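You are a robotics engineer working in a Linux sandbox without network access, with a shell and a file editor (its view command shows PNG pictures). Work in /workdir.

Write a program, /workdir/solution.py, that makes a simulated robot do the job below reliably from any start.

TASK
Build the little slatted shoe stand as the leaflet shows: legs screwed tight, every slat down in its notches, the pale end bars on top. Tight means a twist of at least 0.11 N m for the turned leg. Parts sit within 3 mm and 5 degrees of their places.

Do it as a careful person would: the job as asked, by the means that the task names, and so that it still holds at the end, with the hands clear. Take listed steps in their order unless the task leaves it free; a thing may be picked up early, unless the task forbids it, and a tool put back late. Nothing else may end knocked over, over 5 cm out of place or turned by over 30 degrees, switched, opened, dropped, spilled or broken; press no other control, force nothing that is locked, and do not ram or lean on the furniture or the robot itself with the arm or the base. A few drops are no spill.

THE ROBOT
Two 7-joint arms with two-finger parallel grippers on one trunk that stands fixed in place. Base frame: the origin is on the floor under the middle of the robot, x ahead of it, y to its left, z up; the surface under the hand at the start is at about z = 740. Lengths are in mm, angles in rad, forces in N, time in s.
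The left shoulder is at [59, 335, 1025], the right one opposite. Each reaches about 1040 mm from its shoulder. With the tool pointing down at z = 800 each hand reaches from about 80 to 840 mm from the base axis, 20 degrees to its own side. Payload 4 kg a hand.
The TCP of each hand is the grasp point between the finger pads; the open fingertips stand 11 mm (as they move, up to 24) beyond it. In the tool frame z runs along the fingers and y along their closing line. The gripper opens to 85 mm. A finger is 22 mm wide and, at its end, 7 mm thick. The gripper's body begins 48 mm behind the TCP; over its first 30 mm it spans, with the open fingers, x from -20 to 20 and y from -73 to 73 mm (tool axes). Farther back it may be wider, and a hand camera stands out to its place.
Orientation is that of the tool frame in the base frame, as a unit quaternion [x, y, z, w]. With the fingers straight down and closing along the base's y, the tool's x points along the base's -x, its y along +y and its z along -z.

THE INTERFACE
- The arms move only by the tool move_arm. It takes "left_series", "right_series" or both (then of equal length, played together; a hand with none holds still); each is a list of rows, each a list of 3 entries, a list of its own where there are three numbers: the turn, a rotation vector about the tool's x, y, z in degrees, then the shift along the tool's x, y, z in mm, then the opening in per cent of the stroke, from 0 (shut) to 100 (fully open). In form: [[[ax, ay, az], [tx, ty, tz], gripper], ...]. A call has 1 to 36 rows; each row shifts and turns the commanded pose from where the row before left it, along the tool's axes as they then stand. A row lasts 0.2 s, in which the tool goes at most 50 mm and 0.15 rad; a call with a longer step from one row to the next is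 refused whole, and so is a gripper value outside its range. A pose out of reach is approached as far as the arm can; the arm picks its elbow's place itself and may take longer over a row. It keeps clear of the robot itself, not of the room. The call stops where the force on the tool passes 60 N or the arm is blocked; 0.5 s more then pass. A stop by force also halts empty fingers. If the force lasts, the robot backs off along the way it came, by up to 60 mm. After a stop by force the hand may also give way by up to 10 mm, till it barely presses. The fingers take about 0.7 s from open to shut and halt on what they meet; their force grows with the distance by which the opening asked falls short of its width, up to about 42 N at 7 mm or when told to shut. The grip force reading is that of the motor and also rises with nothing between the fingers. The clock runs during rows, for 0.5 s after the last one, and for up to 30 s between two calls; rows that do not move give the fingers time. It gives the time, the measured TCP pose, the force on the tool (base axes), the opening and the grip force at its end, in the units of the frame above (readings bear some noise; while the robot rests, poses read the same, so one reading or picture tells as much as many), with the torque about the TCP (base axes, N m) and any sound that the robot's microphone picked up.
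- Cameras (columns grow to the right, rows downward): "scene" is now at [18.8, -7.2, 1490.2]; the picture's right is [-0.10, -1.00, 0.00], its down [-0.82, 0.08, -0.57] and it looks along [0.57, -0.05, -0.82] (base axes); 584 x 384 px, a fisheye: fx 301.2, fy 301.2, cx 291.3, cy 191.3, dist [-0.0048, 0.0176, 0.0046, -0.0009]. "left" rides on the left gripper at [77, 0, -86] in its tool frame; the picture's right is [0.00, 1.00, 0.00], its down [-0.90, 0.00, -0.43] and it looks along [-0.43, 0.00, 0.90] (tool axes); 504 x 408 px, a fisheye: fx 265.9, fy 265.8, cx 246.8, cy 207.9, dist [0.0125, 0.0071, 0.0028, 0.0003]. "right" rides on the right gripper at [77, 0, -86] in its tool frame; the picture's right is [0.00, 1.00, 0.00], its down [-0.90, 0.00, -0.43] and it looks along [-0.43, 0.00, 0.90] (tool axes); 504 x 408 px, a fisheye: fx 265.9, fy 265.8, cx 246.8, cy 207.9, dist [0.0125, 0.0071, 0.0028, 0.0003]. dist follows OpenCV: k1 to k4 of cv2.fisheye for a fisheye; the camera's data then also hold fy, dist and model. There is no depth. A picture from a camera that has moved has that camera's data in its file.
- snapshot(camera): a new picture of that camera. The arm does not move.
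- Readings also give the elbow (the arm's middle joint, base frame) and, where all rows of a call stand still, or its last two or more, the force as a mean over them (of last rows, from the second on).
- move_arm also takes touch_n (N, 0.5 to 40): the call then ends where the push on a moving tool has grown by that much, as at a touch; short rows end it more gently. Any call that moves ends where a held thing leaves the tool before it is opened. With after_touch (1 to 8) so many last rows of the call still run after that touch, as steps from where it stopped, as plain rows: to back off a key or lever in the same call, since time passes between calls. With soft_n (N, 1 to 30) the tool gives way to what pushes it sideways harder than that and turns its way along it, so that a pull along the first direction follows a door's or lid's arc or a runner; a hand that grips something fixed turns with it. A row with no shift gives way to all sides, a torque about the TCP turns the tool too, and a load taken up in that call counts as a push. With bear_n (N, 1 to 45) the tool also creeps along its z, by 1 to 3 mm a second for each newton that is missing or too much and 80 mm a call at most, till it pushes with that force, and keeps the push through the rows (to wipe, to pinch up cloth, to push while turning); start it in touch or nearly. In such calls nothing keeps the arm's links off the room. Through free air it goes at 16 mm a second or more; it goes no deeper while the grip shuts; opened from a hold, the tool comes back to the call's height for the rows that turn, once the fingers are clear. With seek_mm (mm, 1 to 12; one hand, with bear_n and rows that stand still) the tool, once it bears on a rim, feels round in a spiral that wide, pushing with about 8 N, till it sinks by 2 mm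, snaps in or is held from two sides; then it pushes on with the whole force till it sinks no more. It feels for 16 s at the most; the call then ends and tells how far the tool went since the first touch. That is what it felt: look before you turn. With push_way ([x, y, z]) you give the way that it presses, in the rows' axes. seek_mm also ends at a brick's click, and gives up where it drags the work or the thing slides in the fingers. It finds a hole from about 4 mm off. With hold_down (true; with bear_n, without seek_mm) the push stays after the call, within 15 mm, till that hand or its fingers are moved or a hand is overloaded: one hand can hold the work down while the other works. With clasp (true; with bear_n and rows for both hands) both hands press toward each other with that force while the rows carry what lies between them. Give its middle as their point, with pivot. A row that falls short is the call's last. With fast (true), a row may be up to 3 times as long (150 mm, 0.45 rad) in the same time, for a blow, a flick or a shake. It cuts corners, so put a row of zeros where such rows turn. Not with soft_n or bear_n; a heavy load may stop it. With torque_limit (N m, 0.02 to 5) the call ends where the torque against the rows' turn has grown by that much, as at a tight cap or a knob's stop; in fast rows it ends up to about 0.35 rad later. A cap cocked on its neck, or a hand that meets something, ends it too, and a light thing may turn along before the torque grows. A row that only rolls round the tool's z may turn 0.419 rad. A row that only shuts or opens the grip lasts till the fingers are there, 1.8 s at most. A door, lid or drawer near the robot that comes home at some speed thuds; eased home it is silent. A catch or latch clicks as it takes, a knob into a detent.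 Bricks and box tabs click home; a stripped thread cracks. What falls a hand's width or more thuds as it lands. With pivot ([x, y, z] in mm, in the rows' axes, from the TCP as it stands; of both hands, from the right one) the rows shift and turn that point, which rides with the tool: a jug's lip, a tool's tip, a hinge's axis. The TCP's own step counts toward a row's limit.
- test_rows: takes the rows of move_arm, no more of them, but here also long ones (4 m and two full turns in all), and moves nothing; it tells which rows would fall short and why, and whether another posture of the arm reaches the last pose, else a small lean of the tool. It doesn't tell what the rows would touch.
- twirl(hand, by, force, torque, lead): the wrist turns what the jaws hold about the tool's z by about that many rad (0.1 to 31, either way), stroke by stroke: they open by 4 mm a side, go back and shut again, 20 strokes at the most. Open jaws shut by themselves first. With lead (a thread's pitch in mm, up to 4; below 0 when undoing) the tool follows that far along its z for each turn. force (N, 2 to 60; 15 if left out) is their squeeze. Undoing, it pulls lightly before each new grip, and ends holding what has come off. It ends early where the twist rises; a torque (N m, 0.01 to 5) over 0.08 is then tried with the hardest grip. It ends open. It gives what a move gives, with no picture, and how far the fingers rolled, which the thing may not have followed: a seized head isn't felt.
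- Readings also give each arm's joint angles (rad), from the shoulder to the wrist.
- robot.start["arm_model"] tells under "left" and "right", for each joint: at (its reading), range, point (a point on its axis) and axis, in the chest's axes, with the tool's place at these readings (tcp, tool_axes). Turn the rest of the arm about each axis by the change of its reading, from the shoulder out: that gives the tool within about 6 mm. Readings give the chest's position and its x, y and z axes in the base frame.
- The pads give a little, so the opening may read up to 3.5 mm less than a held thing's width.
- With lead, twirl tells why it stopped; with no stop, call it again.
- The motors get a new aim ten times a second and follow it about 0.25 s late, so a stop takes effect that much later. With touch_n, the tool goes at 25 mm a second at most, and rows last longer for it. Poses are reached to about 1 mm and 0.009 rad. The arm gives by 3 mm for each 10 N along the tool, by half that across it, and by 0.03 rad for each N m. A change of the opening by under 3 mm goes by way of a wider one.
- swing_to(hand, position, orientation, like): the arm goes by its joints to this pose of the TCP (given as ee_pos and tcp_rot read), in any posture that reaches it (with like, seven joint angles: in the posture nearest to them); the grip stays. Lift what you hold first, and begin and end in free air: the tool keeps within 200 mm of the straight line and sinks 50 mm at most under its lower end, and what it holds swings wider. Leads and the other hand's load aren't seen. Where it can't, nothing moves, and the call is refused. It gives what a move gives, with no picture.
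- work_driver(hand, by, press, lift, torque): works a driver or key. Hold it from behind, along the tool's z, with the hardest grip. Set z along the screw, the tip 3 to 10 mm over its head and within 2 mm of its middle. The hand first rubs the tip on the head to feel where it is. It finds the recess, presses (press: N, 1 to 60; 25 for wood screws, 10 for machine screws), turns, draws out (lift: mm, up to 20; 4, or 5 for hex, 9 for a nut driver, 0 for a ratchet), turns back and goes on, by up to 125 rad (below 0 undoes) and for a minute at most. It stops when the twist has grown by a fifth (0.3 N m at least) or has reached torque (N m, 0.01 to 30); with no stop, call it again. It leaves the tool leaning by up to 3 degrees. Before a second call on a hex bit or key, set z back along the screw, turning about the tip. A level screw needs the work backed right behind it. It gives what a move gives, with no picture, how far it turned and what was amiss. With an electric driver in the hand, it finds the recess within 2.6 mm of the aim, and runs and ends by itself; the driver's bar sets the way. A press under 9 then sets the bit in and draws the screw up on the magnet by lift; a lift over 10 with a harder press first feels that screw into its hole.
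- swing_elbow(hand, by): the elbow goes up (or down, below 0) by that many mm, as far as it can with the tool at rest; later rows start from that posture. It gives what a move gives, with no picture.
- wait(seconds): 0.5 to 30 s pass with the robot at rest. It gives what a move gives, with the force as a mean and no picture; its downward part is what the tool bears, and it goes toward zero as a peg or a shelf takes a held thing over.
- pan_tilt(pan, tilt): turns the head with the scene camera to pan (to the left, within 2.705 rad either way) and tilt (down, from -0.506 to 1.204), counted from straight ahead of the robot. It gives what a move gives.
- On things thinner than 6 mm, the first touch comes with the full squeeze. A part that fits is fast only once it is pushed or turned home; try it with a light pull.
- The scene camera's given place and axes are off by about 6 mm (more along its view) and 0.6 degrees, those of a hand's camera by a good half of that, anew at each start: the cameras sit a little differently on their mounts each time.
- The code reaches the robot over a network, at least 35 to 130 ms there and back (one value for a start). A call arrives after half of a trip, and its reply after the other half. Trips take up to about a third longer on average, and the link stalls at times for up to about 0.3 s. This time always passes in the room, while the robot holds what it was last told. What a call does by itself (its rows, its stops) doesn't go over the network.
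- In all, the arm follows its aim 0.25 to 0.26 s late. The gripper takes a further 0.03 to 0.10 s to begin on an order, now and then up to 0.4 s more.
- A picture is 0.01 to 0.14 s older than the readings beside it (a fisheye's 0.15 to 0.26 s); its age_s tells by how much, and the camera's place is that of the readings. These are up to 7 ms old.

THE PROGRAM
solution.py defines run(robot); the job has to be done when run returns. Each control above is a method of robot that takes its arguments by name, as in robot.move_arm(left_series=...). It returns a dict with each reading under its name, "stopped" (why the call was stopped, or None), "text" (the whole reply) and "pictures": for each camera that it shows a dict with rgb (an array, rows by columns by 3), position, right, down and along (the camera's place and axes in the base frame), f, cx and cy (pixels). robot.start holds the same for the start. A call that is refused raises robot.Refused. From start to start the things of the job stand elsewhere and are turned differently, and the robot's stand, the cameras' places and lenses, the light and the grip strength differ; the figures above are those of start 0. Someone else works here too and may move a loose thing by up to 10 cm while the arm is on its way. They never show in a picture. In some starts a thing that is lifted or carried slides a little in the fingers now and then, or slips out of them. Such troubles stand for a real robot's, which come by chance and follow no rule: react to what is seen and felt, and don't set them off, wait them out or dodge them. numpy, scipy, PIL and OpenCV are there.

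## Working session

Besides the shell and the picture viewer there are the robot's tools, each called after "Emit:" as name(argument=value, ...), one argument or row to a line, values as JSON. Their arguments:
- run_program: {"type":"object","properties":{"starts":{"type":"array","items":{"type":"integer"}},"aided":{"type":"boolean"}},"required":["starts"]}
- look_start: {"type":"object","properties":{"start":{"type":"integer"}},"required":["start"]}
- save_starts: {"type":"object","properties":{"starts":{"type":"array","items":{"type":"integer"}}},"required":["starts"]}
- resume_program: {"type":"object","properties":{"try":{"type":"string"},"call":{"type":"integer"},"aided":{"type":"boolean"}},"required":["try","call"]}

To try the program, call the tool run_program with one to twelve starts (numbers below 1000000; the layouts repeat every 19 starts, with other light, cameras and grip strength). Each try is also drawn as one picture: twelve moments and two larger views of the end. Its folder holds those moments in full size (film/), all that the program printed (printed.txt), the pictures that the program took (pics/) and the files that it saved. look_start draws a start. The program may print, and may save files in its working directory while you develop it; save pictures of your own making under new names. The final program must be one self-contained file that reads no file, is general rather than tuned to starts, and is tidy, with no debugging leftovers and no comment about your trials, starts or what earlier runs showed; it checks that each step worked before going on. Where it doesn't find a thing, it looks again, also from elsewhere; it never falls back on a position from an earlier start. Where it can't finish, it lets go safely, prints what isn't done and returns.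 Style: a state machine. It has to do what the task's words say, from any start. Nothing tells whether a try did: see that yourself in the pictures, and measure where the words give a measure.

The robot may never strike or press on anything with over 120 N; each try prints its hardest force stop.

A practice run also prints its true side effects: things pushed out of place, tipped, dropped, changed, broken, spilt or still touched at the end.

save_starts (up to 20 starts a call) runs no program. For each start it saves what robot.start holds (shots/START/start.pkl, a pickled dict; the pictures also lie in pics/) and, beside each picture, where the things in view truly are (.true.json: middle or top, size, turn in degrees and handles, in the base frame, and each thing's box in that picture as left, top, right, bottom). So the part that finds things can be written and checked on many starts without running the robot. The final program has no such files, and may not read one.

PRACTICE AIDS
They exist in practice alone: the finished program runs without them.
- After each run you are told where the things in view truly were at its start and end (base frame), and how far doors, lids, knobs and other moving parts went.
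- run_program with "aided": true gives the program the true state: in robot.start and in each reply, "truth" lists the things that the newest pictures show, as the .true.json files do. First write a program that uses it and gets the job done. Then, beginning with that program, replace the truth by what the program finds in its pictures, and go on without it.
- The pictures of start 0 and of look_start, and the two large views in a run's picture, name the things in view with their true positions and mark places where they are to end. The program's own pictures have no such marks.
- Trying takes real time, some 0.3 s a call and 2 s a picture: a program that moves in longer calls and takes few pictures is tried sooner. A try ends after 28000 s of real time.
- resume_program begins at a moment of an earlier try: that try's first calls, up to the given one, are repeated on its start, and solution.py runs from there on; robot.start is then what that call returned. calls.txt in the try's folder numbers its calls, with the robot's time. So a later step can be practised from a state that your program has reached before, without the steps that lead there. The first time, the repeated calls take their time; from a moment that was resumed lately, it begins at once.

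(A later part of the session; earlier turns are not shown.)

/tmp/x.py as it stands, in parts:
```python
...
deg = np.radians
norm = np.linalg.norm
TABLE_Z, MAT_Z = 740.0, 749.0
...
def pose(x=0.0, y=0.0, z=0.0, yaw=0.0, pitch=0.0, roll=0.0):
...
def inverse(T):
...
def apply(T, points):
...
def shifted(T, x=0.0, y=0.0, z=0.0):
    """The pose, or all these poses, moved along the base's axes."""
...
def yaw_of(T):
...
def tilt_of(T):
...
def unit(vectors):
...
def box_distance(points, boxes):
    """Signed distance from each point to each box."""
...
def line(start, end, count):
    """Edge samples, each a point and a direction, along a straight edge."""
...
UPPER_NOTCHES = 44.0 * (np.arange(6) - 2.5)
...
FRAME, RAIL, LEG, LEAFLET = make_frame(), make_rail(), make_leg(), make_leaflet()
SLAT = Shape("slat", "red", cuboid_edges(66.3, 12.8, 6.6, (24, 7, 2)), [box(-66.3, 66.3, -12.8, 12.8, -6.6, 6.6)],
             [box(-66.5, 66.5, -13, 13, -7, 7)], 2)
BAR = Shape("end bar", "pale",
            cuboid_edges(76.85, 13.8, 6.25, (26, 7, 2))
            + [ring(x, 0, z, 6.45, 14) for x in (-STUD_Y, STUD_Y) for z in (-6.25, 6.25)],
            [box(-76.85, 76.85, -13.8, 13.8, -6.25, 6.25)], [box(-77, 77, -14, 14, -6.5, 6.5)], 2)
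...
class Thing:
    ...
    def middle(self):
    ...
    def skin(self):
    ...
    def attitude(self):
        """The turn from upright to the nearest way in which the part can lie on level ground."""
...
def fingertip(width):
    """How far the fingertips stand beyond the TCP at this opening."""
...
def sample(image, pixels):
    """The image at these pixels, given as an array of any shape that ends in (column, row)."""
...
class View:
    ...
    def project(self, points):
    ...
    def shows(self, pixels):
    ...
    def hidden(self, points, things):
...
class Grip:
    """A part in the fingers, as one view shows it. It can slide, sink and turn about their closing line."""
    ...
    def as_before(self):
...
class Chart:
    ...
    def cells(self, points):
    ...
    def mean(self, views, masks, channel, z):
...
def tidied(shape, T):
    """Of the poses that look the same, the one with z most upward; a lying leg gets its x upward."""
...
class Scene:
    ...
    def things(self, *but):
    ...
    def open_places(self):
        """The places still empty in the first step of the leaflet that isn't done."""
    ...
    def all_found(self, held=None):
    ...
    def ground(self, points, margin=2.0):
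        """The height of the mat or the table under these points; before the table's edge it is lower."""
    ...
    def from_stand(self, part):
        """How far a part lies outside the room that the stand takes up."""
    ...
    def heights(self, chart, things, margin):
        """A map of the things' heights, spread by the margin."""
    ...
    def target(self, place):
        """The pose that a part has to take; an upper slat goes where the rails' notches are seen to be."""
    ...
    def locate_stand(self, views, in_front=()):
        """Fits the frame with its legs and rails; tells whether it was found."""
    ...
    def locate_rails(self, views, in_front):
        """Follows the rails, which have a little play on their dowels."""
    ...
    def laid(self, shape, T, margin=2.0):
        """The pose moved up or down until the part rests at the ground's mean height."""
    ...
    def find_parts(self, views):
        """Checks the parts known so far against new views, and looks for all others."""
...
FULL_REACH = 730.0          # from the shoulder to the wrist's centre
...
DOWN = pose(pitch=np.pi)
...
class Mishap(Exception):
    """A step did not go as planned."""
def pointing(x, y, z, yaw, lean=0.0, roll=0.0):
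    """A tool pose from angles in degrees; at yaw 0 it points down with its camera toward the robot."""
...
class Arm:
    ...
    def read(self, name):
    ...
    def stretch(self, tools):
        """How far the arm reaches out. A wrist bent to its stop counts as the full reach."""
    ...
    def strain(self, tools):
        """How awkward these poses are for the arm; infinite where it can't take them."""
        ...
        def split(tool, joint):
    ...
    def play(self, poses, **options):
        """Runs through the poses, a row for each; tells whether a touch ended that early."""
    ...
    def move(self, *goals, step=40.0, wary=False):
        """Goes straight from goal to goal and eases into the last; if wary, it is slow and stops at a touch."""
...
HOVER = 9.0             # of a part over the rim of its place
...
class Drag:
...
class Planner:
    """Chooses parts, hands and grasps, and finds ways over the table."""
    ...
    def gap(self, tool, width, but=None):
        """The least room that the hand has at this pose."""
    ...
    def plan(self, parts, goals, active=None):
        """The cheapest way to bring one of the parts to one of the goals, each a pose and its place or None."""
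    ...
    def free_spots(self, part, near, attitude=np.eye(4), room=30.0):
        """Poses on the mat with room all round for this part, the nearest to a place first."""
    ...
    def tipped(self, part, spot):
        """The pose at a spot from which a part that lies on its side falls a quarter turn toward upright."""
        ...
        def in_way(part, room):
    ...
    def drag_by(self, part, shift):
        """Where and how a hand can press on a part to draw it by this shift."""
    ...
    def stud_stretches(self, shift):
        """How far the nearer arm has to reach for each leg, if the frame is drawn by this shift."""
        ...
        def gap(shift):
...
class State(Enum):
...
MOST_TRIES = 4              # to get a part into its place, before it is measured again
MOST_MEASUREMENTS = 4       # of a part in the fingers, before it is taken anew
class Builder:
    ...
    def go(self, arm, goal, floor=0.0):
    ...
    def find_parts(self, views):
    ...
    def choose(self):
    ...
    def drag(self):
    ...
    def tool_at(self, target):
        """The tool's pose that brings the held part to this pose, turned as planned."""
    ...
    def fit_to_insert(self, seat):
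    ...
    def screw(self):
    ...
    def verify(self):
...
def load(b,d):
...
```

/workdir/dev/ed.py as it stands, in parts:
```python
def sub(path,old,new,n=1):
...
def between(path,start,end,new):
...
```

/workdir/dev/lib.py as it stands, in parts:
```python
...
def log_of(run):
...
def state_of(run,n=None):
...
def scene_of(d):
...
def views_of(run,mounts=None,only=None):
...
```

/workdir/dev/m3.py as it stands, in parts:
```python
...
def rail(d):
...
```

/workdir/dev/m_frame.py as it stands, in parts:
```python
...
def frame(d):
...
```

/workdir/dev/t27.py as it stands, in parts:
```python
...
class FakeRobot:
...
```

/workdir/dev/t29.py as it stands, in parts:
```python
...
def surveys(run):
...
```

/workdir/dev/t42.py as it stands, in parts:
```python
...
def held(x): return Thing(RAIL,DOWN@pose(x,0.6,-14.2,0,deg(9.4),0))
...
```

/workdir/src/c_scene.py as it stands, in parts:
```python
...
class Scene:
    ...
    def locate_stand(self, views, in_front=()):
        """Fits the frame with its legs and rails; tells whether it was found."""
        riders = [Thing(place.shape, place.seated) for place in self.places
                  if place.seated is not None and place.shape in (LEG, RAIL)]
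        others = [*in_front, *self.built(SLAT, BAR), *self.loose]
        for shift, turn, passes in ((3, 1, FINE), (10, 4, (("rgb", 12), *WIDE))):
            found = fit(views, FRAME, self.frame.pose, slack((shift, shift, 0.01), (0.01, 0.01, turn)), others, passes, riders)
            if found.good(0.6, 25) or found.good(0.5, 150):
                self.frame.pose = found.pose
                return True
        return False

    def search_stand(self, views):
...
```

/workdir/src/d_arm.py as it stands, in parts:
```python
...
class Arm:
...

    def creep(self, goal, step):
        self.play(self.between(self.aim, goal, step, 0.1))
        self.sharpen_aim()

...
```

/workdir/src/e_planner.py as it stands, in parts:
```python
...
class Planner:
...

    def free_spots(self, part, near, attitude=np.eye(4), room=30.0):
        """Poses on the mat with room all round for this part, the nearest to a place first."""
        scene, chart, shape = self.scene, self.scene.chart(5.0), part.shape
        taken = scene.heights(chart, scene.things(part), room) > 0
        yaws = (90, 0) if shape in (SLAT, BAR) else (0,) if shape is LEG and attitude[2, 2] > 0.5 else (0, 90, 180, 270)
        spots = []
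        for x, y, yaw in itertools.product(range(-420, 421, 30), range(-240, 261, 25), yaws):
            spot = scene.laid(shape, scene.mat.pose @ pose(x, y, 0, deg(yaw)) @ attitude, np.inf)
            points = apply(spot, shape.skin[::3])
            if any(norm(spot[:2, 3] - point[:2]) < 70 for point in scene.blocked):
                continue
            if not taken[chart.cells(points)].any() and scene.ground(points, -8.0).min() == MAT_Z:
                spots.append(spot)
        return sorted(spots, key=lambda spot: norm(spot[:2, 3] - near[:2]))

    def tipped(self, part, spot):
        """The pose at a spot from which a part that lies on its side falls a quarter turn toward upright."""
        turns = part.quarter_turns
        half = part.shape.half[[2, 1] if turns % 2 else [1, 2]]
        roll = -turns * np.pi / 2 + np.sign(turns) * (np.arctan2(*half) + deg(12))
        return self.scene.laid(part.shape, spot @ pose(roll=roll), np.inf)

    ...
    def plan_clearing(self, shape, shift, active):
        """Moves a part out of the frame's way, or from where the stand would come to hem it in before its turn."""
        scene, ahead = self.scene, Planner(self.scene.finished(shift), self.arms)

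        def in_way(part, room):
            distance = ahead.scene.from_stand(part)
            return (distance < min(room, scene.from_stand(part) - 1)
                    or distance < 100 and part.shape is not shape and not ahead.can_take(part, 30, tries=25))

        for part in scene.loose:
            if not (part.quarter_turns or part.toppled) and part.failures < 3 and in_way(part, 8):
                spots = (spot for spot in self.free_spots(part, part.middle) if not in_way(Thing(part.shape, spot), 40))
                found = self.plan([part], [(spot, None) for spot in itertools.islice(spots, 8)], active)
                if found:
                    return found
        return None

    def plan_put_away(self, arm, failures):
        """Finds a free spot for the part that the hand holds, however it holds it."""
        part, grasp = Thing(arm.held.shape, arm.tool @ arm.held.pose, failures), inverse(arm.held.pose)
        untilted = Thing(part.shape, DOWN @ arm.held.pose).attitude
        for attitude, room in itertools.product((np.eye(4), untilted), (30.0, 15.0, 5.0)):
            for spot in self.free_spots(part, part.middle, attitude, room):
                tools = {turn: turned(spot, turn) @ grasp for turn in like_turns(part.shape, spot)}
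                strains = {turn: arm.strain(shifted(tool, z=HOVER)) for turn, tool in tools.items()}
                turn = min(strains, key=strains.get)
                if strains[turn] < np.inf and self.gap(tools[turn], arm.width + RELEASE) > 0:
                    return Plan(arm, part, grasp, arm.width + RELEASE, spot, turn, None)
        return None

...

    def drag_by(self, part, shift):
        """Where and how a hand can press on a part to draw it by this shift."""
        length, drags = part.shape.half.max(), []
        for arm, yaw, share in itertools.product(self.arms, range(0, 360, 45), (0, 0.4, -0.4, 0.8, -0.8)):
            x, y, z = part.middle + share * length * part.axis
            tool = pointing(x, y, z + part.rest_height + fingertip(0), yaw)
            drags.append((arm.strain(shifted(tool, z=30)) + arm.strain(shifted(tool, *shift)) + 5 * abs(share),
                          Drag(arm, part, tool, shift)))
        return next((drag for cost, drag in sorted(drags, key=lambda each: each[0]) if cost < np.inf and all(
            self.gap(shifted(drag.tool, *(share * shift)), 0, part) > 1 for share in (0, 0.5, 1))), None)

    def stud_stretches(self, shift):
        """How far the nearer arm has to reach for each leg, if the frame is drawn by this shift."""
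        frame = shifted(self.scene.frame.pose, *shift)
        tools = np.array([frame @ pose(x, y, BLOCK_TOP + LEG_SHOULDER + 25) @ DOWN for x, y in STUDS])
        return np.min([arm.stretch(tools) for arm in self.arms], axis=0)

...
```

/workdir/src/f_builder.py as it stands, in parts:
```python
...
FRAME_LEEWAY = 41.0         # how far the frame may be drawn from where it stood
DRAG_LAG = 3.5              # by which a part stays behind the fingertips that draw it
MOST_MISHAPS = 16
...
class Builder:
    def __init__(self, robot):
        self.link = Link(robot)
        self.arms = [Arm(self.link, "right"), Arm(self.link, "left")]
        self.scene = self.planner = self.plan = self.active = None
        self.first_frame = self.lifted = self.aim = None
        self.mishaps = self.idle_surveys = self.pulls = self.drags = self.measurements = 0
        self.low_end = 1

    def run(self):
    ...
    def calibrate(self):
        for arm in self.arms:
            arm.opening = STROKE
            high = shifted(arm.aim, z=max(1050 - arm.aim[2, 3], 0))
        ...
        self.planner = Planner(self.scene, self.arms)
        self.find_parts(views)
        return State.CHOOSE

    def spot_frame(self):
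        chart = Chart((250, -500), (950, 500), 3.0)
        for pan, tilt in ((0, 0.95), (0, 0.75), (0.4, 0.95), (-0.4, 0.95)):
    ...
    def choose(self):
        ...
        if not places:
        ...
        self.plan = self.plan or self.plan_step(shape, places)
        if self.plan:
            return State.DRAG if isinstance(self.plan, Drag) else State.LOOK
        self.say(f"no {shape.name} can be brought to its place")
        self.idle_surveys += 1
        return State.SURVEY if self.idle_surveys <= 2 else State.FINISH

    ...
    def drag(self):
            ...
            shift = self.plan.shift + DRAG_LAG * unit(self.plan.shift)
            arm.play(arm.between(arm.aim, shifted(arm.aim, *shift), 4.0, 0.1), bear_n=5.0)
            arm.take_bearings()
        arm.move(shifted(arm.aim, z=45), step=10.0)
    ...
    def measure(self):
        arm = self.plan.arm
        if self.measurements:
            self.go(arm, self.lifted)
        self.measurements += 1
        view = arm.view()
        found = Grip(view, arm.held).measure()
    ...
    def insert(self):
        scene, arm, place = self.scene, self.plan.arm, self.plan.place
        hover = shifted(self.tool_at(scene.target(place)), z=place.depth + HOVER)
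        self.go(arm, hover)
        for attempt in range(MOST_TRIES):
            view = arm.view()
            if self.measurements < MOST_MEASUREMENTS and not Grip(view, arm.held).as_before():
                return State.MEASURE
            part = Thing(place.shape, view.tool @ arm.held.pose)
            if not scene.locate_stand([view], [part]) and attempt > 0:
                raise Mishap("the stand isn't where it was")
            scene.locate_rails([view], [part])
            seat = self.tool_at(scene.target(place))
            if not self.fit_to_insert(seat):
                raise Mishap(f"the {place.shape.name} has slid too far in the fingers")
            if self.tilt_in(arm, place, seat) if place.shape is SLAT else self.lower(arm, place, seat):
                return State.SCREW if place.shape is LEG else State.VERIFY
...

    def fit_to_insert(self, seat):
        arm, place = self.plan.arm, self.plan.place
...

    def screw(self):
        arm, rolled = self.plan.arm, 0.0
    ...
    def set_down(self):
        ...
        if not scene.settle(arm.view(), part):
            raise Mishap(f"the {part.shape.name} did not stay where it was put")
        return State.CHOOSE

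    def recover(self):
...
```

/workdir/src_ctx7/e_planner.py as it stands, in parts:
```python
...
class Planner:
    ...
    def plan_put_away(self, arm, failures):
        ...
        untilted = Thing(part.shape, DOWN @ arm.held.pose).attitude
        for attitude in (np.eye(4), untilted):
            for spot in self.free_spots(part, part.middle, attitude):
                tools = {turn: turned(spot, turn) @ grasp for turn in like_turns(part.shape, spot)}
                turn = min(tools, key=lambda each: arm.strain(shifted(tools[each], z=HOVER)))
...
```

```bash
cd /workdir/dev; python - <<'E'
from ed import *
between('e','    def drag_by(','    def stud_stretches(','''    def drag_by(self, part, shift):
        """Where and how a hand can press on a part to draw it by this shift."""
        length, drags = part.shape.half.max(), []
        for arm, yaw, lean, share in itertools.product(self.arms, range(0, 360, 30), (0, 20, -20, 35, -35),
                                                       (0, 0.4, -0.4, 0.8, -0.8)):
            x, y, z = part.middle + share * length * part.axis
            tool = pointing(x, y, z + part.rest_height, yaw, lean)
            tool = tool @ pose(11 * np.sign(tool[2, 0]) * (lean != 0), 0, -fingertip(0))    # with the tips' lower edge
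            drags.append((arm.strain(shifted(tool, z=30)) + arm.strain(shifted(tool, *shift)) + 8 * abs(share),
                          Drag(arm, part, tool, shift)))
        way = [(0, 0, 0), shift / 2, shift, (0, 0, 70), (0, 0, 140), shift + (0, 0, 70), shift + (0, 0, 140)]
        return next((drag for cost, drag in sorted(drags, key=lambda each: each[0])
                     if cost < np.inf and all(self.gap(shifted(drag.tool, *at), 0, part) > 1 for at in way)), None)

''')
sub('f','''            arm.play(arm.between(arm.aim, shifted(arm.aim, *shift), 4.0, 0.1), bear_n=5.0)
''','''            arm.play(arm.between(arm.aim, shifted(arm.aim, *shift), 4.0, 0.1), bear_n=5.0,
                     push_way=(-tool[2, :3]).tolist())
''')
sub('f','''DRAG_LAG = 3.5 ''','''DRAG_LAG = 2.5 ''')
sub('f','''        hover = shifted(self.tool_at(scene.target(place)), z=place.depth + HOVER)
        self.go(arm, hover)
        for attempt in range(MOST_TRIES):
            view = arm.view()
            if self.measurements < MOST_MEASUREMENTS and not Grip(view, arm.held).as_before():
                return State.MEASURE
            part = Thing(place.shape, view.tool @ arm.held.pose)
            if not scene.locate_stand([view], [part]) and attempt > 0:
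                raise Mishap("the stand isn't where it was")
            scene.locate_rails([view], [part])
            seat = self.tool_at(scene.target(place))
            if not self.fit_to_insert(seat):
                raise Mishap(f"the {place.shape.name} has slid too far in the fingers")
''','''        hover = shifted(self.seat_for_insertion(), z=place.depth + HOVER)
        self.go(arm, hover)
        for attempt in range(MOST_TRIES):
            view = arm.view()
            if self.measurements < MOST_MEASUREMENTS and not Grip(view, arm.held).as_before():
                return State.MEASURE
            part = Thing(place.shape, view.tool @ arm.held.pose)
            found = scene.locate_stand([view], [part])
            if not found and (attempt > 0 or found is not None):
                raise Mishap("the stand isn't where it was")
            scene.locate_rails([view], [part])
            seat = self.seat_for_insertion()
''')
between('f','    def fit_to_insert(','    def screw(','''    def seat_for_insertion(self):
        """The tool's pose with the held part in its place, unless the part has slid too far for that."""
        arm, place = self.plan.arm, self.plan.place
        seat = self.tool_at(self.scene.target(place))
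        slid = (arm.held.pose - inverse(self.plan.grasp))[:3, 3]
        askew = place.shape is LEG and (tilt_of(seat @ arm.held.pose) > deg(2) or max(norm(slid[:2]), slid[2]) > 4.5)
        if askew or arm.stretch(shifted(seat, z=place.depth + HOVER)) > FULL_REACH or self.planner.gap(seat, arm.width) < 0:
            raise Mishap(f"the {place.shape.name} has slid too far in the fingers")
        return seat

''')
sub('f','''        if self.measurements:
            self.go(arm, self.lifted)
''','''        if self.measurements:
            arm.rise(30)
            self.go(arm, self.lifted)
''')
sub('d','''    def creep(self, goal, step):''','''    def rise(self, height):
        """Goes straight up by this much, or as far as the arm reaches."""
        poses = [shifted(self.aim, z=z) for z in np.linspace(0, height, 7)]
        self.move(next((tool for tool in poses[::-1] if self.stretch(tool) < FULL_REACH - 3), self.aim), step=12.0)

    def creep(self, goal, step):''')
sub('c','''        """Fits the frame with its legs and rails; tells whether it was found."""''','''        """Fits the frame with its legs and rails; tells whether it was found, or None if the views can't tell."""''')
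sub('c','''                self.frame.pose = found.pose
                return True
        return False
''','''                self.frame.pose = found.pose
                return True
        return False if found.count > 100 and found.score < 0.35 else None
''')
sub('f','''            raise Mishap(f"the {part.shape.name} did not stay where it was put")
        return State.CHOOSE
''','''            raise Mishap(f"the {part.shape.name} did not stay where it was put")
        return State.SURVEY if self.in_doubt else State.CHOOSE
''')
sub('f','''        if self.plan:
            self.plan.part.failures += 1
        for arm in self.arms:
            if arm.held:
''','''        self.in_doubt = True
        if self.plan:
            self.plan.part.failures += 1
        for arm in self.arms:
            if arm.held:
                arm.rise(20)
''')
sub('f','''        self.find_parts(views)
        return State.CHOOSE

    def check_stand''','''        self.find_parts(views)
        self.in_doubt = False
        return State.CHOOSE

    def check_stand''')
sub('f','''        self.low_end = 1
''','''        self.in_doubt = False       # whether things may have moved since the last survey
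        self.low_end = 1
''')
E
cat > t45.py <<'E'
from t27 import *
# t45.py SEED N : parts dropped round the stand, offline
seed,N=int(sys.argv[1]),int(sys.argv[2]); only=list(map(int,sys.argv[3:]))
runs=[r.split('/')[-1] for r in sorted(glob.glob('/workdir/runs/02[45]_*'))]
Builder.say=lambda self,t:None
start=pickle.load(open('/workdir/shots/0/start.pkl','rb'))
def make(k):
    rng=np.random.default_rng(seed*1000+k); run=runs[rng.integers(len(runs))]; step=rng.choice([0,1,1,2,3,3,3,4])
    for f in sorted(glob.glob(f'/workdir/runs/{run}/state_*')):
        d=pickle.load(open(f,'rb')); s=scene_of(d); op=s.open_places()
        if op and op[0] in s.steps[step] and len(op)<=2 and s.all_found(): break
    else: return None
    shape=op[0].shape; part=[t for t in s.loose if t.shape is shape][0]; s.loose.remove(part)
    for _ in range(1000):
        att=pose(pitch=-np.pi/2) if shape is LEG else pose(roll=np.pi/2*(rng.random()<0.2)) if shape is not RAIL else pose(roll=np.pi/2*rng.choice([0,0,0,1,2,3]))
        T=s.frame.pose@pose(rng.uniform(-290,290),rng.uniform(-200,200),0,rng.choice([0,np.pi/2,rng.uniform(0,7)])+rng.normal()*0.1)@att@pose(*-shape.centre)
        t=Thing(shape,tidied(shape,s.laid(shape,T,np.inf)))
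        if 0<s.from_stand(t)<60 and s.ground(t.skin).min()==MAT_Z and all(box_distance(apply(inverse(o.pose),t.skin),o.shape.bulk).min()>1 for o in s.things()): break
    else: return None
    # the other parts of this kind are used up first
    for p in op[1:]:
        p.seated=p.pose; s.loose.remove([x for x in s.loose if x.shape is shape][0])
    rest=[x for x in s.loose if x.shape is shape]
    s.loose=[x for x in s.loose if x.shape is not shape]+[t]
    b=Builder(FakeRobot(start)); b.scene=s; b.planner=Planner(s,b.arms); b.first_frame=d['first']; b.pulls=9
    return b,t,op[0],run
if __name__=='__main__':
  for k in only or range(N):
    m=make(k)
    if not m: continue
    b,t,place,run=m; s=b.scene; L=inverse(s.frame.pose)@t.pose; desc='%d %s %s at %.0f %.0f (%.0f %.0f) yaw %.0f q%d gap %.0f'%(k,run[-8:],place.name,*apply(L,t.shape.centre)[:2],*t.middle[:2],np.degrees(np.arctan2(*(inverse(s.frame.pose)[:3,:3]@t.axis)[1::-1])),t.quarter_turns,s.from_stand(t)); steps=''; t0=time.time()
    while place.seated is None and len(steps)<8:
        st=b.choose(); p=b.plan
        if st is State.DRAG: p.part.pose=shifted(p.part.pose,*p.shift); steps+='D'; b.drags+=1; continue
        if st is not State.LOOK: steps+='!'; break
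        s.loose.remove(p.part); steps+='P' if p.place else 'r'
        if p.place: p.place.seated=p.place.pose
        else:
            T=p.target; sh=p.part.shape
            if sh is not LEG and abs(T[2,1])>0.3 and abs(T[2,1])<0.99:
                roll=np.arctan2(T[2,1],T[2,2]); T=s.laid(sh,T@pose(roll=np.trunc(roll/(np.pi/2))*np.pi/2-roll))
            s.loose.append(Thing(sh,tidied(sh,T)))
    print('FAIL' if place.seated is None else 'ok  ',desc,steps,'%.0fs'%(time.time()-t0),flush=True)
E
(OMP_NUM_THREADS=1 timeout 560 python t45.py 1 60 > o1.txt 2>&1 &  OMP_NUM_THREADS=1 timeout 560 python t45.py 2 60 > o2.txt 2>&1; wait); grep -c ^ok o1.txt o2.txt; grep -v ^ok o1.txt o2.txt | cut -c1-130; cat o1.txt o2.txt | awk '{print $(NF-1)}' | sort | uniq -c | tr '\n' ' '; cat o1.txt o2.txt | awk '{print $NF}' | sort -n | tail -5 | tr '\n' ' '
```

```text
o1.txt:49
o2.txt:44
o1.txt:FAIL 2 start130 rail 1 at 121 -96 (723 74) yaw 2 q0 gap 2 D! 5s
o1.txt:FAIL 26 start130 leg 1 at -102 -99 (730 -151) yaw -175 q0 gap 1 ! 1s
o2.txt:FAIL 31 start130 rail 1 at 267 130 (495 217) yaw 7 q-1 gap 20 ! 2s
o2.txt:FAIL 46 _start35 rail 1 at 19 178 (455 -44) yaw 19 q1 gap 36 ! 3s
      3 !       1 D!      11 DP       4 DrP       9 DrrP      38 P      17 rP      14 rrP 8s 9s 13s 16s 17s 
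```

```bash
cd /workdir/dev; python - <<'E'
from ed import *
between('e','    def free_spots(','    def tipped(','''    def free_spots(self, part, near, attitude=np.eye(4), rooms=(30, 14, 5)):
        """Poses on the mat with room all round for this part: the roomiest first, then the nearest to a place."""
        scene, chart, shape = self.scene, self.scene.chart(5.0), part.shape
        taken = np.dstack([scene.heights(chart, scene.things(part), room) > 0 for room in rooms])
        yaws = (90, 0) if shape in (SLAT, BAR) else (0,) if shape is LEG and attitude[2, 2] > 0.5 else (0, 90, 180, 270)
        spots = []
        for x, y, yaw in itertools.product(range(-420, 421, 30), range(-240, 261, 25), yaws):
            spot = scene.laid(shape, scene.mat.pose @ pose(x, y, 0, deg(yaw)) @ attitude, np.inf)
            points = apply(spot, shape.skin[::3])
            tightness = taken[chart.cells(points)].any(0).sum()
            blocked = any(norm(spot[:2, 3] - point[:2]) < 70 for point in scene.blocked)
            if tightness < len(rooms) and not blocked and scene.ground(points, -8.0).min() == MAT_Z:
                spots.append((1000 * tightness + norm(spot[:2, 3] - near[:2]), spot))
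        return [spot for _, spot in sorted(spots, key=lambda each: each[0])]

''')
sub('e','''        for attitude, room in itertools.product((np.eye(4), untilted), (30.0, 15.0, 5.0)):
            for spot in self.free_spots(part, part.middle, attitude, room):
''','''        for attitude in (np.eye(4), untilted):
            for spot in self.free_spots(part, part.middle, attitude):
''')
sub('e','''                spots = (spot for spot in self.free_spots(part, part.middle) if not in_way(Thing(part.shape, spot), 40))
''','''                spots = (spot for spot in self.free_spots(part, part.middle, rooms=[30])
                         if not in_way(Thing(part.shape, spot), 40))
''')
E
(OMP_NUM_THREADS=1 timeout 560 python t45.py 2 60 31 46 > o1.txt 2>&1 &
cat > t46.py <<'E'
from t29 import *
# rail orientation evidence
def exclusive():
    """samples of the rail that its turned twin lacks"""
    e=[]
    for x in UPPER_NOTCHES:
        e+=[line((x-14,-7.2,10.9),(x+14,-7.2,10.9),6)]
    return np.vstack(e)
def crosses():
    return np.vstack([line((x+s*14,8,10.9),(x+s*14,14.8,10.9),2) for x in UPPER_NOTCHES for s in(-1,1)])
def strength(views,T,samples,others,reach=1.5):
    out=[]
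    for v in views:
        P=apply(T,samples[:,:3]); keep=v.shows(v.project(P)); keep[keep]=~v.hidden(P[keep],others)
        if not keep.any(): continue
        px=v.project(P[keep]); tg=unit(v.project(apply(T,samples[keep,:3]+.5*samples[keep,3:]))-px); n=np.c_[tg[:,1],-tg[:,0]]
        steps=np.arange(-reach-.5,reach+.51,.5); q=px[:,None]+steps[:,None]*n[:,None]
        prof=np.mean([sample(v.maps['rgb'],q+s*tg[:,None]) for s in(-1.2,0,1.2)],0)
        out+=list(norm(prof[:,2:]-prof[:,:-2],axis=-1).max(1))
    return np.array(out)
rows=[]
for run in sys.argv[1:]:
    log=log_of(run); txt=open('/workdir/runs/%s/debug.txt'%run).read()
    a,b=surveys(run)[0]; d=state_of(run,b); s=scene_of(d)
    looks=[int(x) for x in re.findall(r'#(\d+) fit rail',txt)]+[int(x) for x in re.findall(r'#(\d+) measure',txt)]
    vs=views_of(run,d['mounts'],set(range(b+1))|set(looks))[0]
    def truth_of(k,m):
        for kk in range(k,-1,-1):
            T=[t for t in log[kk][2].get('truth') or [] if 'rail' in t['name'] and norm(np.array(t['centre'])-m)<12]
            if T: return T[0]
    def judge(kind,k,views,T,others):
        tr=truth_of(k,T[:3,3])
        if tr is None or T[2,2]<0.5: return
        if np.cos(yaw_of(T)-deg(tr['yaw']))<0: T=T@pose(yaw=np.pi)
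        rows.append((run,kind,k,[(v.rgb,) for v in views] and None,T))
        F=T@pose(yaw=np.pi); r=[]
        for sm in (exclusive(),crosses()):
            A,B=strength(views,T,sm,others),strength(views,F,sm,others); r+=[np.median(A) if len(A) else 0,np.median(B) if len(B) else 0]
        print(run,kind,k,'back %.0f/%.0f cross %.0f/%.0f'%tuple(r),flush=True)
    for t in s.loose:
        if t.shape is RAIL:
            V=sorted([v for k,v in vs.items() if k<=b and v.camera!='scene' and v.shows(v.project(t.middle[None]))[0]],key=lambda v:norm(v.eye-t.middle))[:4]
            judge('survey',b,V,t.pose,s.things(t))
    seen=set()
    for m in re.finditer(r'== #\d+ \S+ \S+ look \w+ rail.*\n((?:   #\d+ fit rail.*\n)+)',txt):
        l=[x for x in m.group(1).strip().split('\n') if abs(float(x.split()[11]))<45][-1].split(); k=int(l[0][1:])
        judge('look',k,[vs[k]],pose(*map(float,l[5:8]),*deg(list(map(float,l[9:12])))),[])
    for m in re.finditer(r'#(\d+) measure \S+ (\S+) (\S+) (\S+) \| (\S+) (\S+) (\S+)',txt):
        k=int(m.group(1)); T=vs[k].tool@DOWN@pose(*map(float,m.groups()[1:4]),*deg(list(map(float,m.groups()[4:7]))))
        judge('hand',k,[vs[k]],T,[])
E
OMP_NUM_THREADS=1 timeout 560 python t46.py $(ls ../runs | grep -E "^02[45]|^018" | grep -v t22) > o2.txt 2>&1; wait); cat o1.txt; for k in survey look hand; do echo $k; grep $k o2.txt | awk '{print $5"|"$7}' | tr '\n' ' '; echo; done; grep -v "back" o2.txt | tail
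```

```text
ok   31 start130 rail 1 at 267 130 (495 217) yaw 7 q-1 gap 20 rP 4s
ok   46 _start35 rail 1 at 19 178 (455 -44) yaw 19 q1 gap 36 rP 5s
survey
45/4|23/3 13/24|20/3 45/4|25/3 50/5|16/5 95/5|43/4 74/5|51/4 81/5|37/5 84/5|38/5 93/4|42/4 24/11|28/6 94/4|38/4 19/30|27/6 25/4|22/3 24/4|32/3 32/3|39/3 27/4|29/4 67/4|36/3 16/12|23/4 72/5|38/4 18/8|24/5 37/4|18/4 13/10|18/4 17/3|15/3 13/5|13/3 46/3|26/4 43/4|22/5 39/3|19/3 31/3|15/3 71/4|36/4 18/7|24/5 78/4|37/3 18/11|26/5 108/4|50/4 22/10|28/6 19/3|21/3 21/3|20/3 56/4|30/3 15/8|19/4 24/4|30/3 19/5|18/4 30/3|16/3 34/3|17/3 32/4|19/4 13/10|17/5 
look
31/2|35/2 3/10|2/4 43/3|44/2 38/3|15/2 40/3|20/2 48/3|52/2 55/3|54/2 54/3|44/2 45/3|42/2 38/2|47/2 63/3|65/2 48/3|65/2 55/3|59/2 39/3|48/2 37/3|53/2 30/2|39/2 46/3|60/2 35/3|22/2 41/4|43/2 53/2|43/2 28/3|38/2 27/3|7/2 24/3|28/2 18/4|27/3 20/3|20/2 33/2|36/2 29/3|31/2 26/3|31/2 23/2|25/2 49/3|48/2 33/3|53/2 38/2|52/2 41/3|45/2 61/3|71/2 42/3|64/2 37/3|46/2 40/2|24/2 35/3|43/2 30/3|34/2 34/3|20/2 23/2|33/2 23/2|19/2 29/3|32/2 26/3|12/2 
hand
30/2|37/2 31/2|34/3 34/2|34/2 34/2|29/2 32/2|38/2 25/2|27/2 38/2|35/3 36/2|41/3 35/2|32/2 50/3|55/2 34/2|37/2 26/2|81/3 37/2|57/2 35/2|34/2 38/2|35/2 38/2|35/2 36/2|36/2 48/3|40/2 28/2|18/2 39/2|50/2 27/2|30/2 47/2|44/2 30/2|35/3 34/2|30/2 51/2|34/2 28/2|30/2 25/2|24/2 19/2|19/2 26/2|29/2 34/2|48/2 22/2|16/2 21/2|14/2 21/2|17/2 21/2|15/2 21/2|28/2 26/2|29/1 36/2|40/2 33/2|30/2 26/2|30/2 28/2|53/2 30/2|34/2 47/2|41/2 34/2|39/2 34/2|38/2 28/2|18/2 23/2|40/2 35/2|17/2 19/2|25/2 20/2|20/2 19/2|26/2 19/2|25/2 25/2|27/2 26/2|26/2 17/3|28/2 
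```

```bash
cd /workdir/dev; python - <<'E'
import re,glob,numpy as np
good=[];bad=[]
for r in sorted(glob.glob('/workdir/runs/02[45]_*')+glob.glob('/workdir/runs/018_*')):
    txt=open(r+'/debug.txt').read()
    for m in re.finditer(r'== #\d+ \S+ \S+ verify.*\n(?:   #.*\n)+   seat (\w+) slat \d (\w+) (\S+) (\S+) (\S+) \| (\S+) (\S+) (\S+)',txt):
        v=list(map(float,m.groups()[2:])); e=v[2]+66*abs(np.radians(v[4]))+13*abs(np.radians(v[3]))
        (bad if r.endswith('183') and m.group(1)=='upper' else good).append((e,*v))
g=np.array(good); np.set_printoptions(precision=1,suppress=True,linewidth=200)
print(len(g),np.percentile(g[:,0],[5,50,90,95,99,100]),g[:,1:].std(0),g[:,1:].mean(0)); print(np.array(bad))
E
grep -A12 "t=.* insert" ../runs/025_start183/debug.txt | grep feel | awk '$1>"#359" && $1<"#470"' | cut -c1-110 | head -24; grep -B3 -A3 "seat upper slat 2 False" ../runs/025_start180/debug.txt | cut -c1-170
```

```text
216 [-1.1  1.5  3.3  3.6  5.2  5.8] [0.6 0.5 1.2 0.1 1.2 0.4] [ 0.1 -0.   0.1 -0.  -0.3  0.1]
[[ 2.5  0.5 -0.  -0.3 -0.2 -2.4 -0.5]
 [-1.8  1.4  0.4 -2.2  0.1  0.3 -0.1]
 [ 4.3  0.1  1.2  1.8 -0.1 -2.2  0.1]
 [-4.3  0.3  0.1 -4.3  0.2  0.   0.1]
 [ 4.2 -0.3 -0.8  1.5  0.   2.3  0.6]
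 [ 4.9 -0.4 -0.3  1.7 -0.2 -2.7  0.1]
 [ 4.1  0.5 -0.3  0.6 -0.2 -3.  -0.3]
 [ 4.7  0.2 -0.2  0.9 -0.4 -3.2 -0.1]]
   #371 feel True tool-goal [-0.18  0.09  7.57] rot [ 0.01  0.38 -0.02] F [ 0.1 -0.2  0.7] T [-0.01 -0.05  0.0
   #373 feel True tool-goal [-0.3   0.04  6.88] rot [0.12 0.16 0.02] F [1.5 0.5 2.2] T [ 0.   -0.1  -0.02] z 9
   #381 feel True tool-goal [0.11 0.26 8.35] rot [-0.16  0.05  0.08] F [-0.3 -0.1 -0.4] T [-0.01 -0.01  0.  ] 
   #383 feel True tool-goal [1.04 0.95 6.14] rot [-0.11  0.26  0.2 ] F [-0.6 -1.1  0.7] T [ 0.   -0.07 -0.03] 
   #399 feel True tool-goal [-0.74  0.54  6.88] rot [-0.23 -0.33  0.01] F [-0.6 -0.3  0.2] T [-0.03 -0.02  0. 
   #401 feel True tool-goal [0.08 0.27 7.85] rot [-0.34 -0.33  0.09] F [0.4 0.3 2.4] T [ 0.   -0.05 -0.02] z 9
   #413 feel True tool-goal [0.86 0.37 7.48] rot [-0.02 -0.2  -0.36] F [-0.3  1.1  1.1] T [-0.03 -0.05 -0.01] 
   #415 feel True tool-goal [ 0.75 -0.02  6.16] rot [ 0.14 -0.26  0.21] F [-0.2 -1.   1. ] T [ 0.   -0.04 -0.0
   #432 feel True tool-goal [0.41 0.8  6.27] rot [-0.34  0.3  -0.2 ] F [-0.3  0.2  1. ] T [-0.03 -0.04  0.01] 
   #434 feel True tool-goal [0.3  0.01 7.19] rot [0.   0.34 0.15] F [-0.1 -0.3  1.1] T [ 0.04 -0.04 -0.03] z 9
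   #456 feel True tool-goal [-1.59 -0.66  6.46] rot [ 0.08 -0.45 -0.09] F [-1.1  1.   0.7] T [0.03 0.01 0.01] 
   #458 feel True tool-goal [-0.5   0.03  8.31] rot [ 0.23 -0.35 -0.21] F [ 2.8 -1.7  1. ] T [-0.04 -0.1   0.0
== #415 t=1151 real=1221 verify 
   #419 fit frame 0.85 n242 513.0 -26.8 787.0 | 88.2 -0.0 0.0  moved 0.32 0.36 0.00 | 0.00 0.00 0.00
   #419 fit slat 0.93 n62 510.8 -93.2 934.2 | 178.5 -0.4 -0.0  moved -0.29 0.12 3.20 | -0.05 -0.39 0.07
   seat upper slat 2 False 0.09 0.37 3.20 | -0.03 -0.37 0.30
>> #419 verify: upper slat 2 doesn't sit in its place
== #419 t=1155 real=1225 recover 
== #419 t=1155 real=1225 survey 
```

```bash
cd /workdir; wc -l src/*.py; ls runs | tail -12; cat dev/build.sh; cat dev/wrap.py
```

```text
   357 src/a_geometry.py
   437 src/b_vision.py
   446 src/c_scene.py
   225 src/d_arm.py
   370 src/e_planner.py
   509 src/f_builder.py
  2344 total
024_start36
024_start39
024_start79
025_start129
025_start130
025_start180
025_start181
025_start182
025_start183
025_start24
025_start35
026_start0
#!/bin/bash
# build.sh [final | resume RUN CALL] [extra files]
cd /workdir
if [ "$1" = final ]; then cat src/*.py > solution.py; exit; fi
cat src/*.py dev/wrap.py > solution.py
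if [ "$1" = resume ]; then python - "$2" "$3" >> solution.py <<'PY'
import sys,pickle,base64
d=open('/workdir/runs/%s/state_%04d.pkl'%(sys.argv[1],int(sys.argv[2])),'rb').read()
import glob
last={}
for r in sorted(glob.glob('/workdir/runs/*_'+sys.argv[1].split('_')[1]+'/log.pkl')):
    x=pickle.load(open(r,'rb'))
    if isinstance(x,tuple) and 'arm_model' in x[2]: last=dict(x[2])
f=open('/workdir/runs/%s/log.pkl'%sys.argv[1],'rb')
for k in range(int(sys.argv[2])+1): last.update(pickle.load(f)[2])
last={k:v for k,v in last.items() if k not in('pictures','truth','text')}
print('import base64\nRESUME=pickle.loads(base64.b64decode(%r))\nRESUME_START=pickle.loads(base64.b64decode(%r))'%(base64.b64encode(d),base64.b64encode(pickle.dumps(last))))
PY
shift 3; fi
for f in "$@"; do cat $f >> solution.py; done
python -c "import ast;ast.parse(open('/workdir/solution.py').read())"


# ===== development wrapper (not part of the final program) =====
import pickle, time, traceback
np.set_printoptions(precision=2,suppress=True,linewidth=200)
DBG=open('debug.txt','w')
def dbg(*a): print(*a,file=DBG,flush=True)
def ps(T): return '%.1f %.1f %.1f | %.1f %.1f %.1f'%(*T[:3,3],*Rotation.from_matrix(T[:3,:3]).as_euler('ZYX',degrees=True))
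def tw(T): t=to_twist(T); return '%.2f %.2f %.2f | %.2f %.2f %.2f'%(*t[:3],*np.degrees(t[3:]))
class Rec:
    def __init__(s,robot):
        s.robot=robot; s.start=robot.start; s.Refused=robot.Refused; s.f=open('log.pkl','wb'); s.n=0; s.truth=None
        pickle.dump(('start',{},robot.start),s.f)
    def __getattr__(s,name):
        def f(**kw):
            r=getattr(s.robot,name)(**kw); s.n+=1; s.truth=r.get('truth',s.truth); pickle.dump((name,kw,r),s.f); s.f.flush()
            t=' / '.join(l for l in r['text'].split('\n') if not l.startswith(('left_','right_','chest','head','time')) and 'joints allow' not in l)
            if name!='snapshot' and t.strip() and 'as much as was asked' not in t: dbg('   #%d'%s.n,name,t[:400])
            return r
        return f
def _state(name):
    f=getattr(Builder,name)
    def g(self):
        p=self.plan
        try: pickle.dump(dump(self),open('state_%04d.pkl'%REC.n,'wb')) if name=='choose' else None
        except Exception as e: dbg('dump failed',e)
        dbg('== #%d t=%.0f real=%.0f %s'%(REC.n,self.link.readings['time'],time.time()-T0,name), ('%s %s -> %s part %s grasp %s open %.0f'%(p.arm.name,p.part.shape.name,p.place.name if p.place else ps(p.target),ps(p.part.pose),ps(p.grasp@DOWN),p.opening)) if name=='look' else '')
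        return f(self)
    setattr(Builder,name,g)
def dump(b):
    s=b.scene
    return dict(frame=s.frame.pose,mat=s.mat.pose,loose=[(t.shape.name,t.pose,t.failures) for t in s.loose],seated=[p.seated for p in s.places],mounts=b.link.mounts,first=b.first_frame,active=b.active and b.active.name,aims=[(a.aim,a.opening) for a in b.arms],pulls=b.pulls)
def load(b,d):
    b.scene=s=Scene(d['frame'],d['mat']); b.planner=Planner(s,b.arms); sh={x.name:x for x in PARTS}
    s.loose=[Thing(sh[n],p,f) for n,p,f in d['loose']]
    for p,x in zip(s.places,d['seated']): p.seated=x
    b.link.mounts=d['mounts']; b.first_frame=d['first']; b.pulls=d['pulls']
    for a,(aim,o) in zip(b.arms,d['aims']):
        a.aim,a.opening=aim,o
        if a.name==d['active']: b.active=a
for _n in 'calibrate choose make_room drag look grasp measure insert screw verify set_down recover survey inspect'.split(): _state(_n)
_fit=fit
def fit(views,shape,guess,freedom,others=(),passes=COARSE,riders=()):
    f=_fit(views,shape,guess,freedom,others,passes,riders)
    if not QUIET and (len(views)==1 and freedom[0]!=0.1 or shape is FRAME and len(views)>1): dbg('   #%d fit %s %.2f n%d'%(REC.n,shape.name,f.score,f.count),ps(f.pose),' moved',tw(inverse(guess)@f.pose))
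    return f
_feel=Arm.feel
def feel(self,goal,force,step=2.0):
    r=_feel(self,goal,force,step)
    dbg('   #%d feel'%REC.n,r,'tool-goal',(self.tool-goal)[:3,3],'rot',np.degrees(to_twist(inverse(goal)@self.tool)[3:]),'F',self.read('ft_force'),'T',self.read('torque'),'z %.1f'%self.tool[2,3],'stretch %.0f'%self.stretch(self.tool),'q7 %.0f/%.0f'%(np.degrees(self.read('joint angles')[6]),np.degrees(self.roll_joint(self.tool))))
    return r
Arm.feel=feel
_seat=Scene.seat
def seat(self,place,T):
    r=_seat(self,place,T); (QUIET and r) or dbg('   seat',place.name,r,tw(inverse(self.frame.pose@place.pose)@T)); return r
Scene.seat=seat
def near_truth(p):
    t=min(REC.truth or [],key=lambda t:norm(np.array(t['centre'])-p),default=None)
    return t and (t['centre'],t['yaw'],t['foot_top_z'])
def _g(name):
    f=getattr(Grip,name)
    def g(self):
        global QUIET
        QUIET=True; r=f(self); T=r.pose if name=='measure' else self.guess; m=apply(T,self.shape.centre)
        f_=r if name=='measure' else self.fit(self.guess,2,.5,1.2,FINE); sc=f_.score; QUIET=False
        dbg('   #%d'%REC.n,name,'%.2f'%sc,ps(DOWN@inverse(self.view.tool)@T),'change',tw(inverse(self.guess)@f_.pose),'mid',m,'truth',near_truth(m))
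        return r
    setattr(Grip,name,g)
_g('measure'); _g('as_before'); QUIET=False
_say=Builder.say
def say(self,text): (' is in' in text or 'loose' in text or 'anew' in text) or _say(self,text[:70]); dbg('>> #%d'%REC.n,text)
Builder.say=say
def run(robot):
    global REC,T0
    REC=Rec(robot); T0=time.time()
    if RESUME:
        st=dict(RESUME_START); st.update(robot.start); REC.start=st
    b=Builder(REC)
    if RESUME:
        load(b,RESUME); b.calibrate=lambda: State.CHOOSE
    try: b.run()
    except Exception: dbg(traceback.format_exc()); raise
    finally: dbg('end real=%.0f cpu=%.0f'%(time.time()-T0,time.process_time()))
RESUME=None

_ss=Scene.still_seated
def still_seated(self,views,place):
    global QUIET
    QUIET=True; f=self.locate_built(views, place, SEATED[place.shape is LEG]); r=_ss(self,views,place); QUIET=False
    if f.score<0.6 or not r: dbg('   still',place.name,r,'%.2f n%d'%(f.score,f.count))
    return r
Scene.still_seated=still_seated
```

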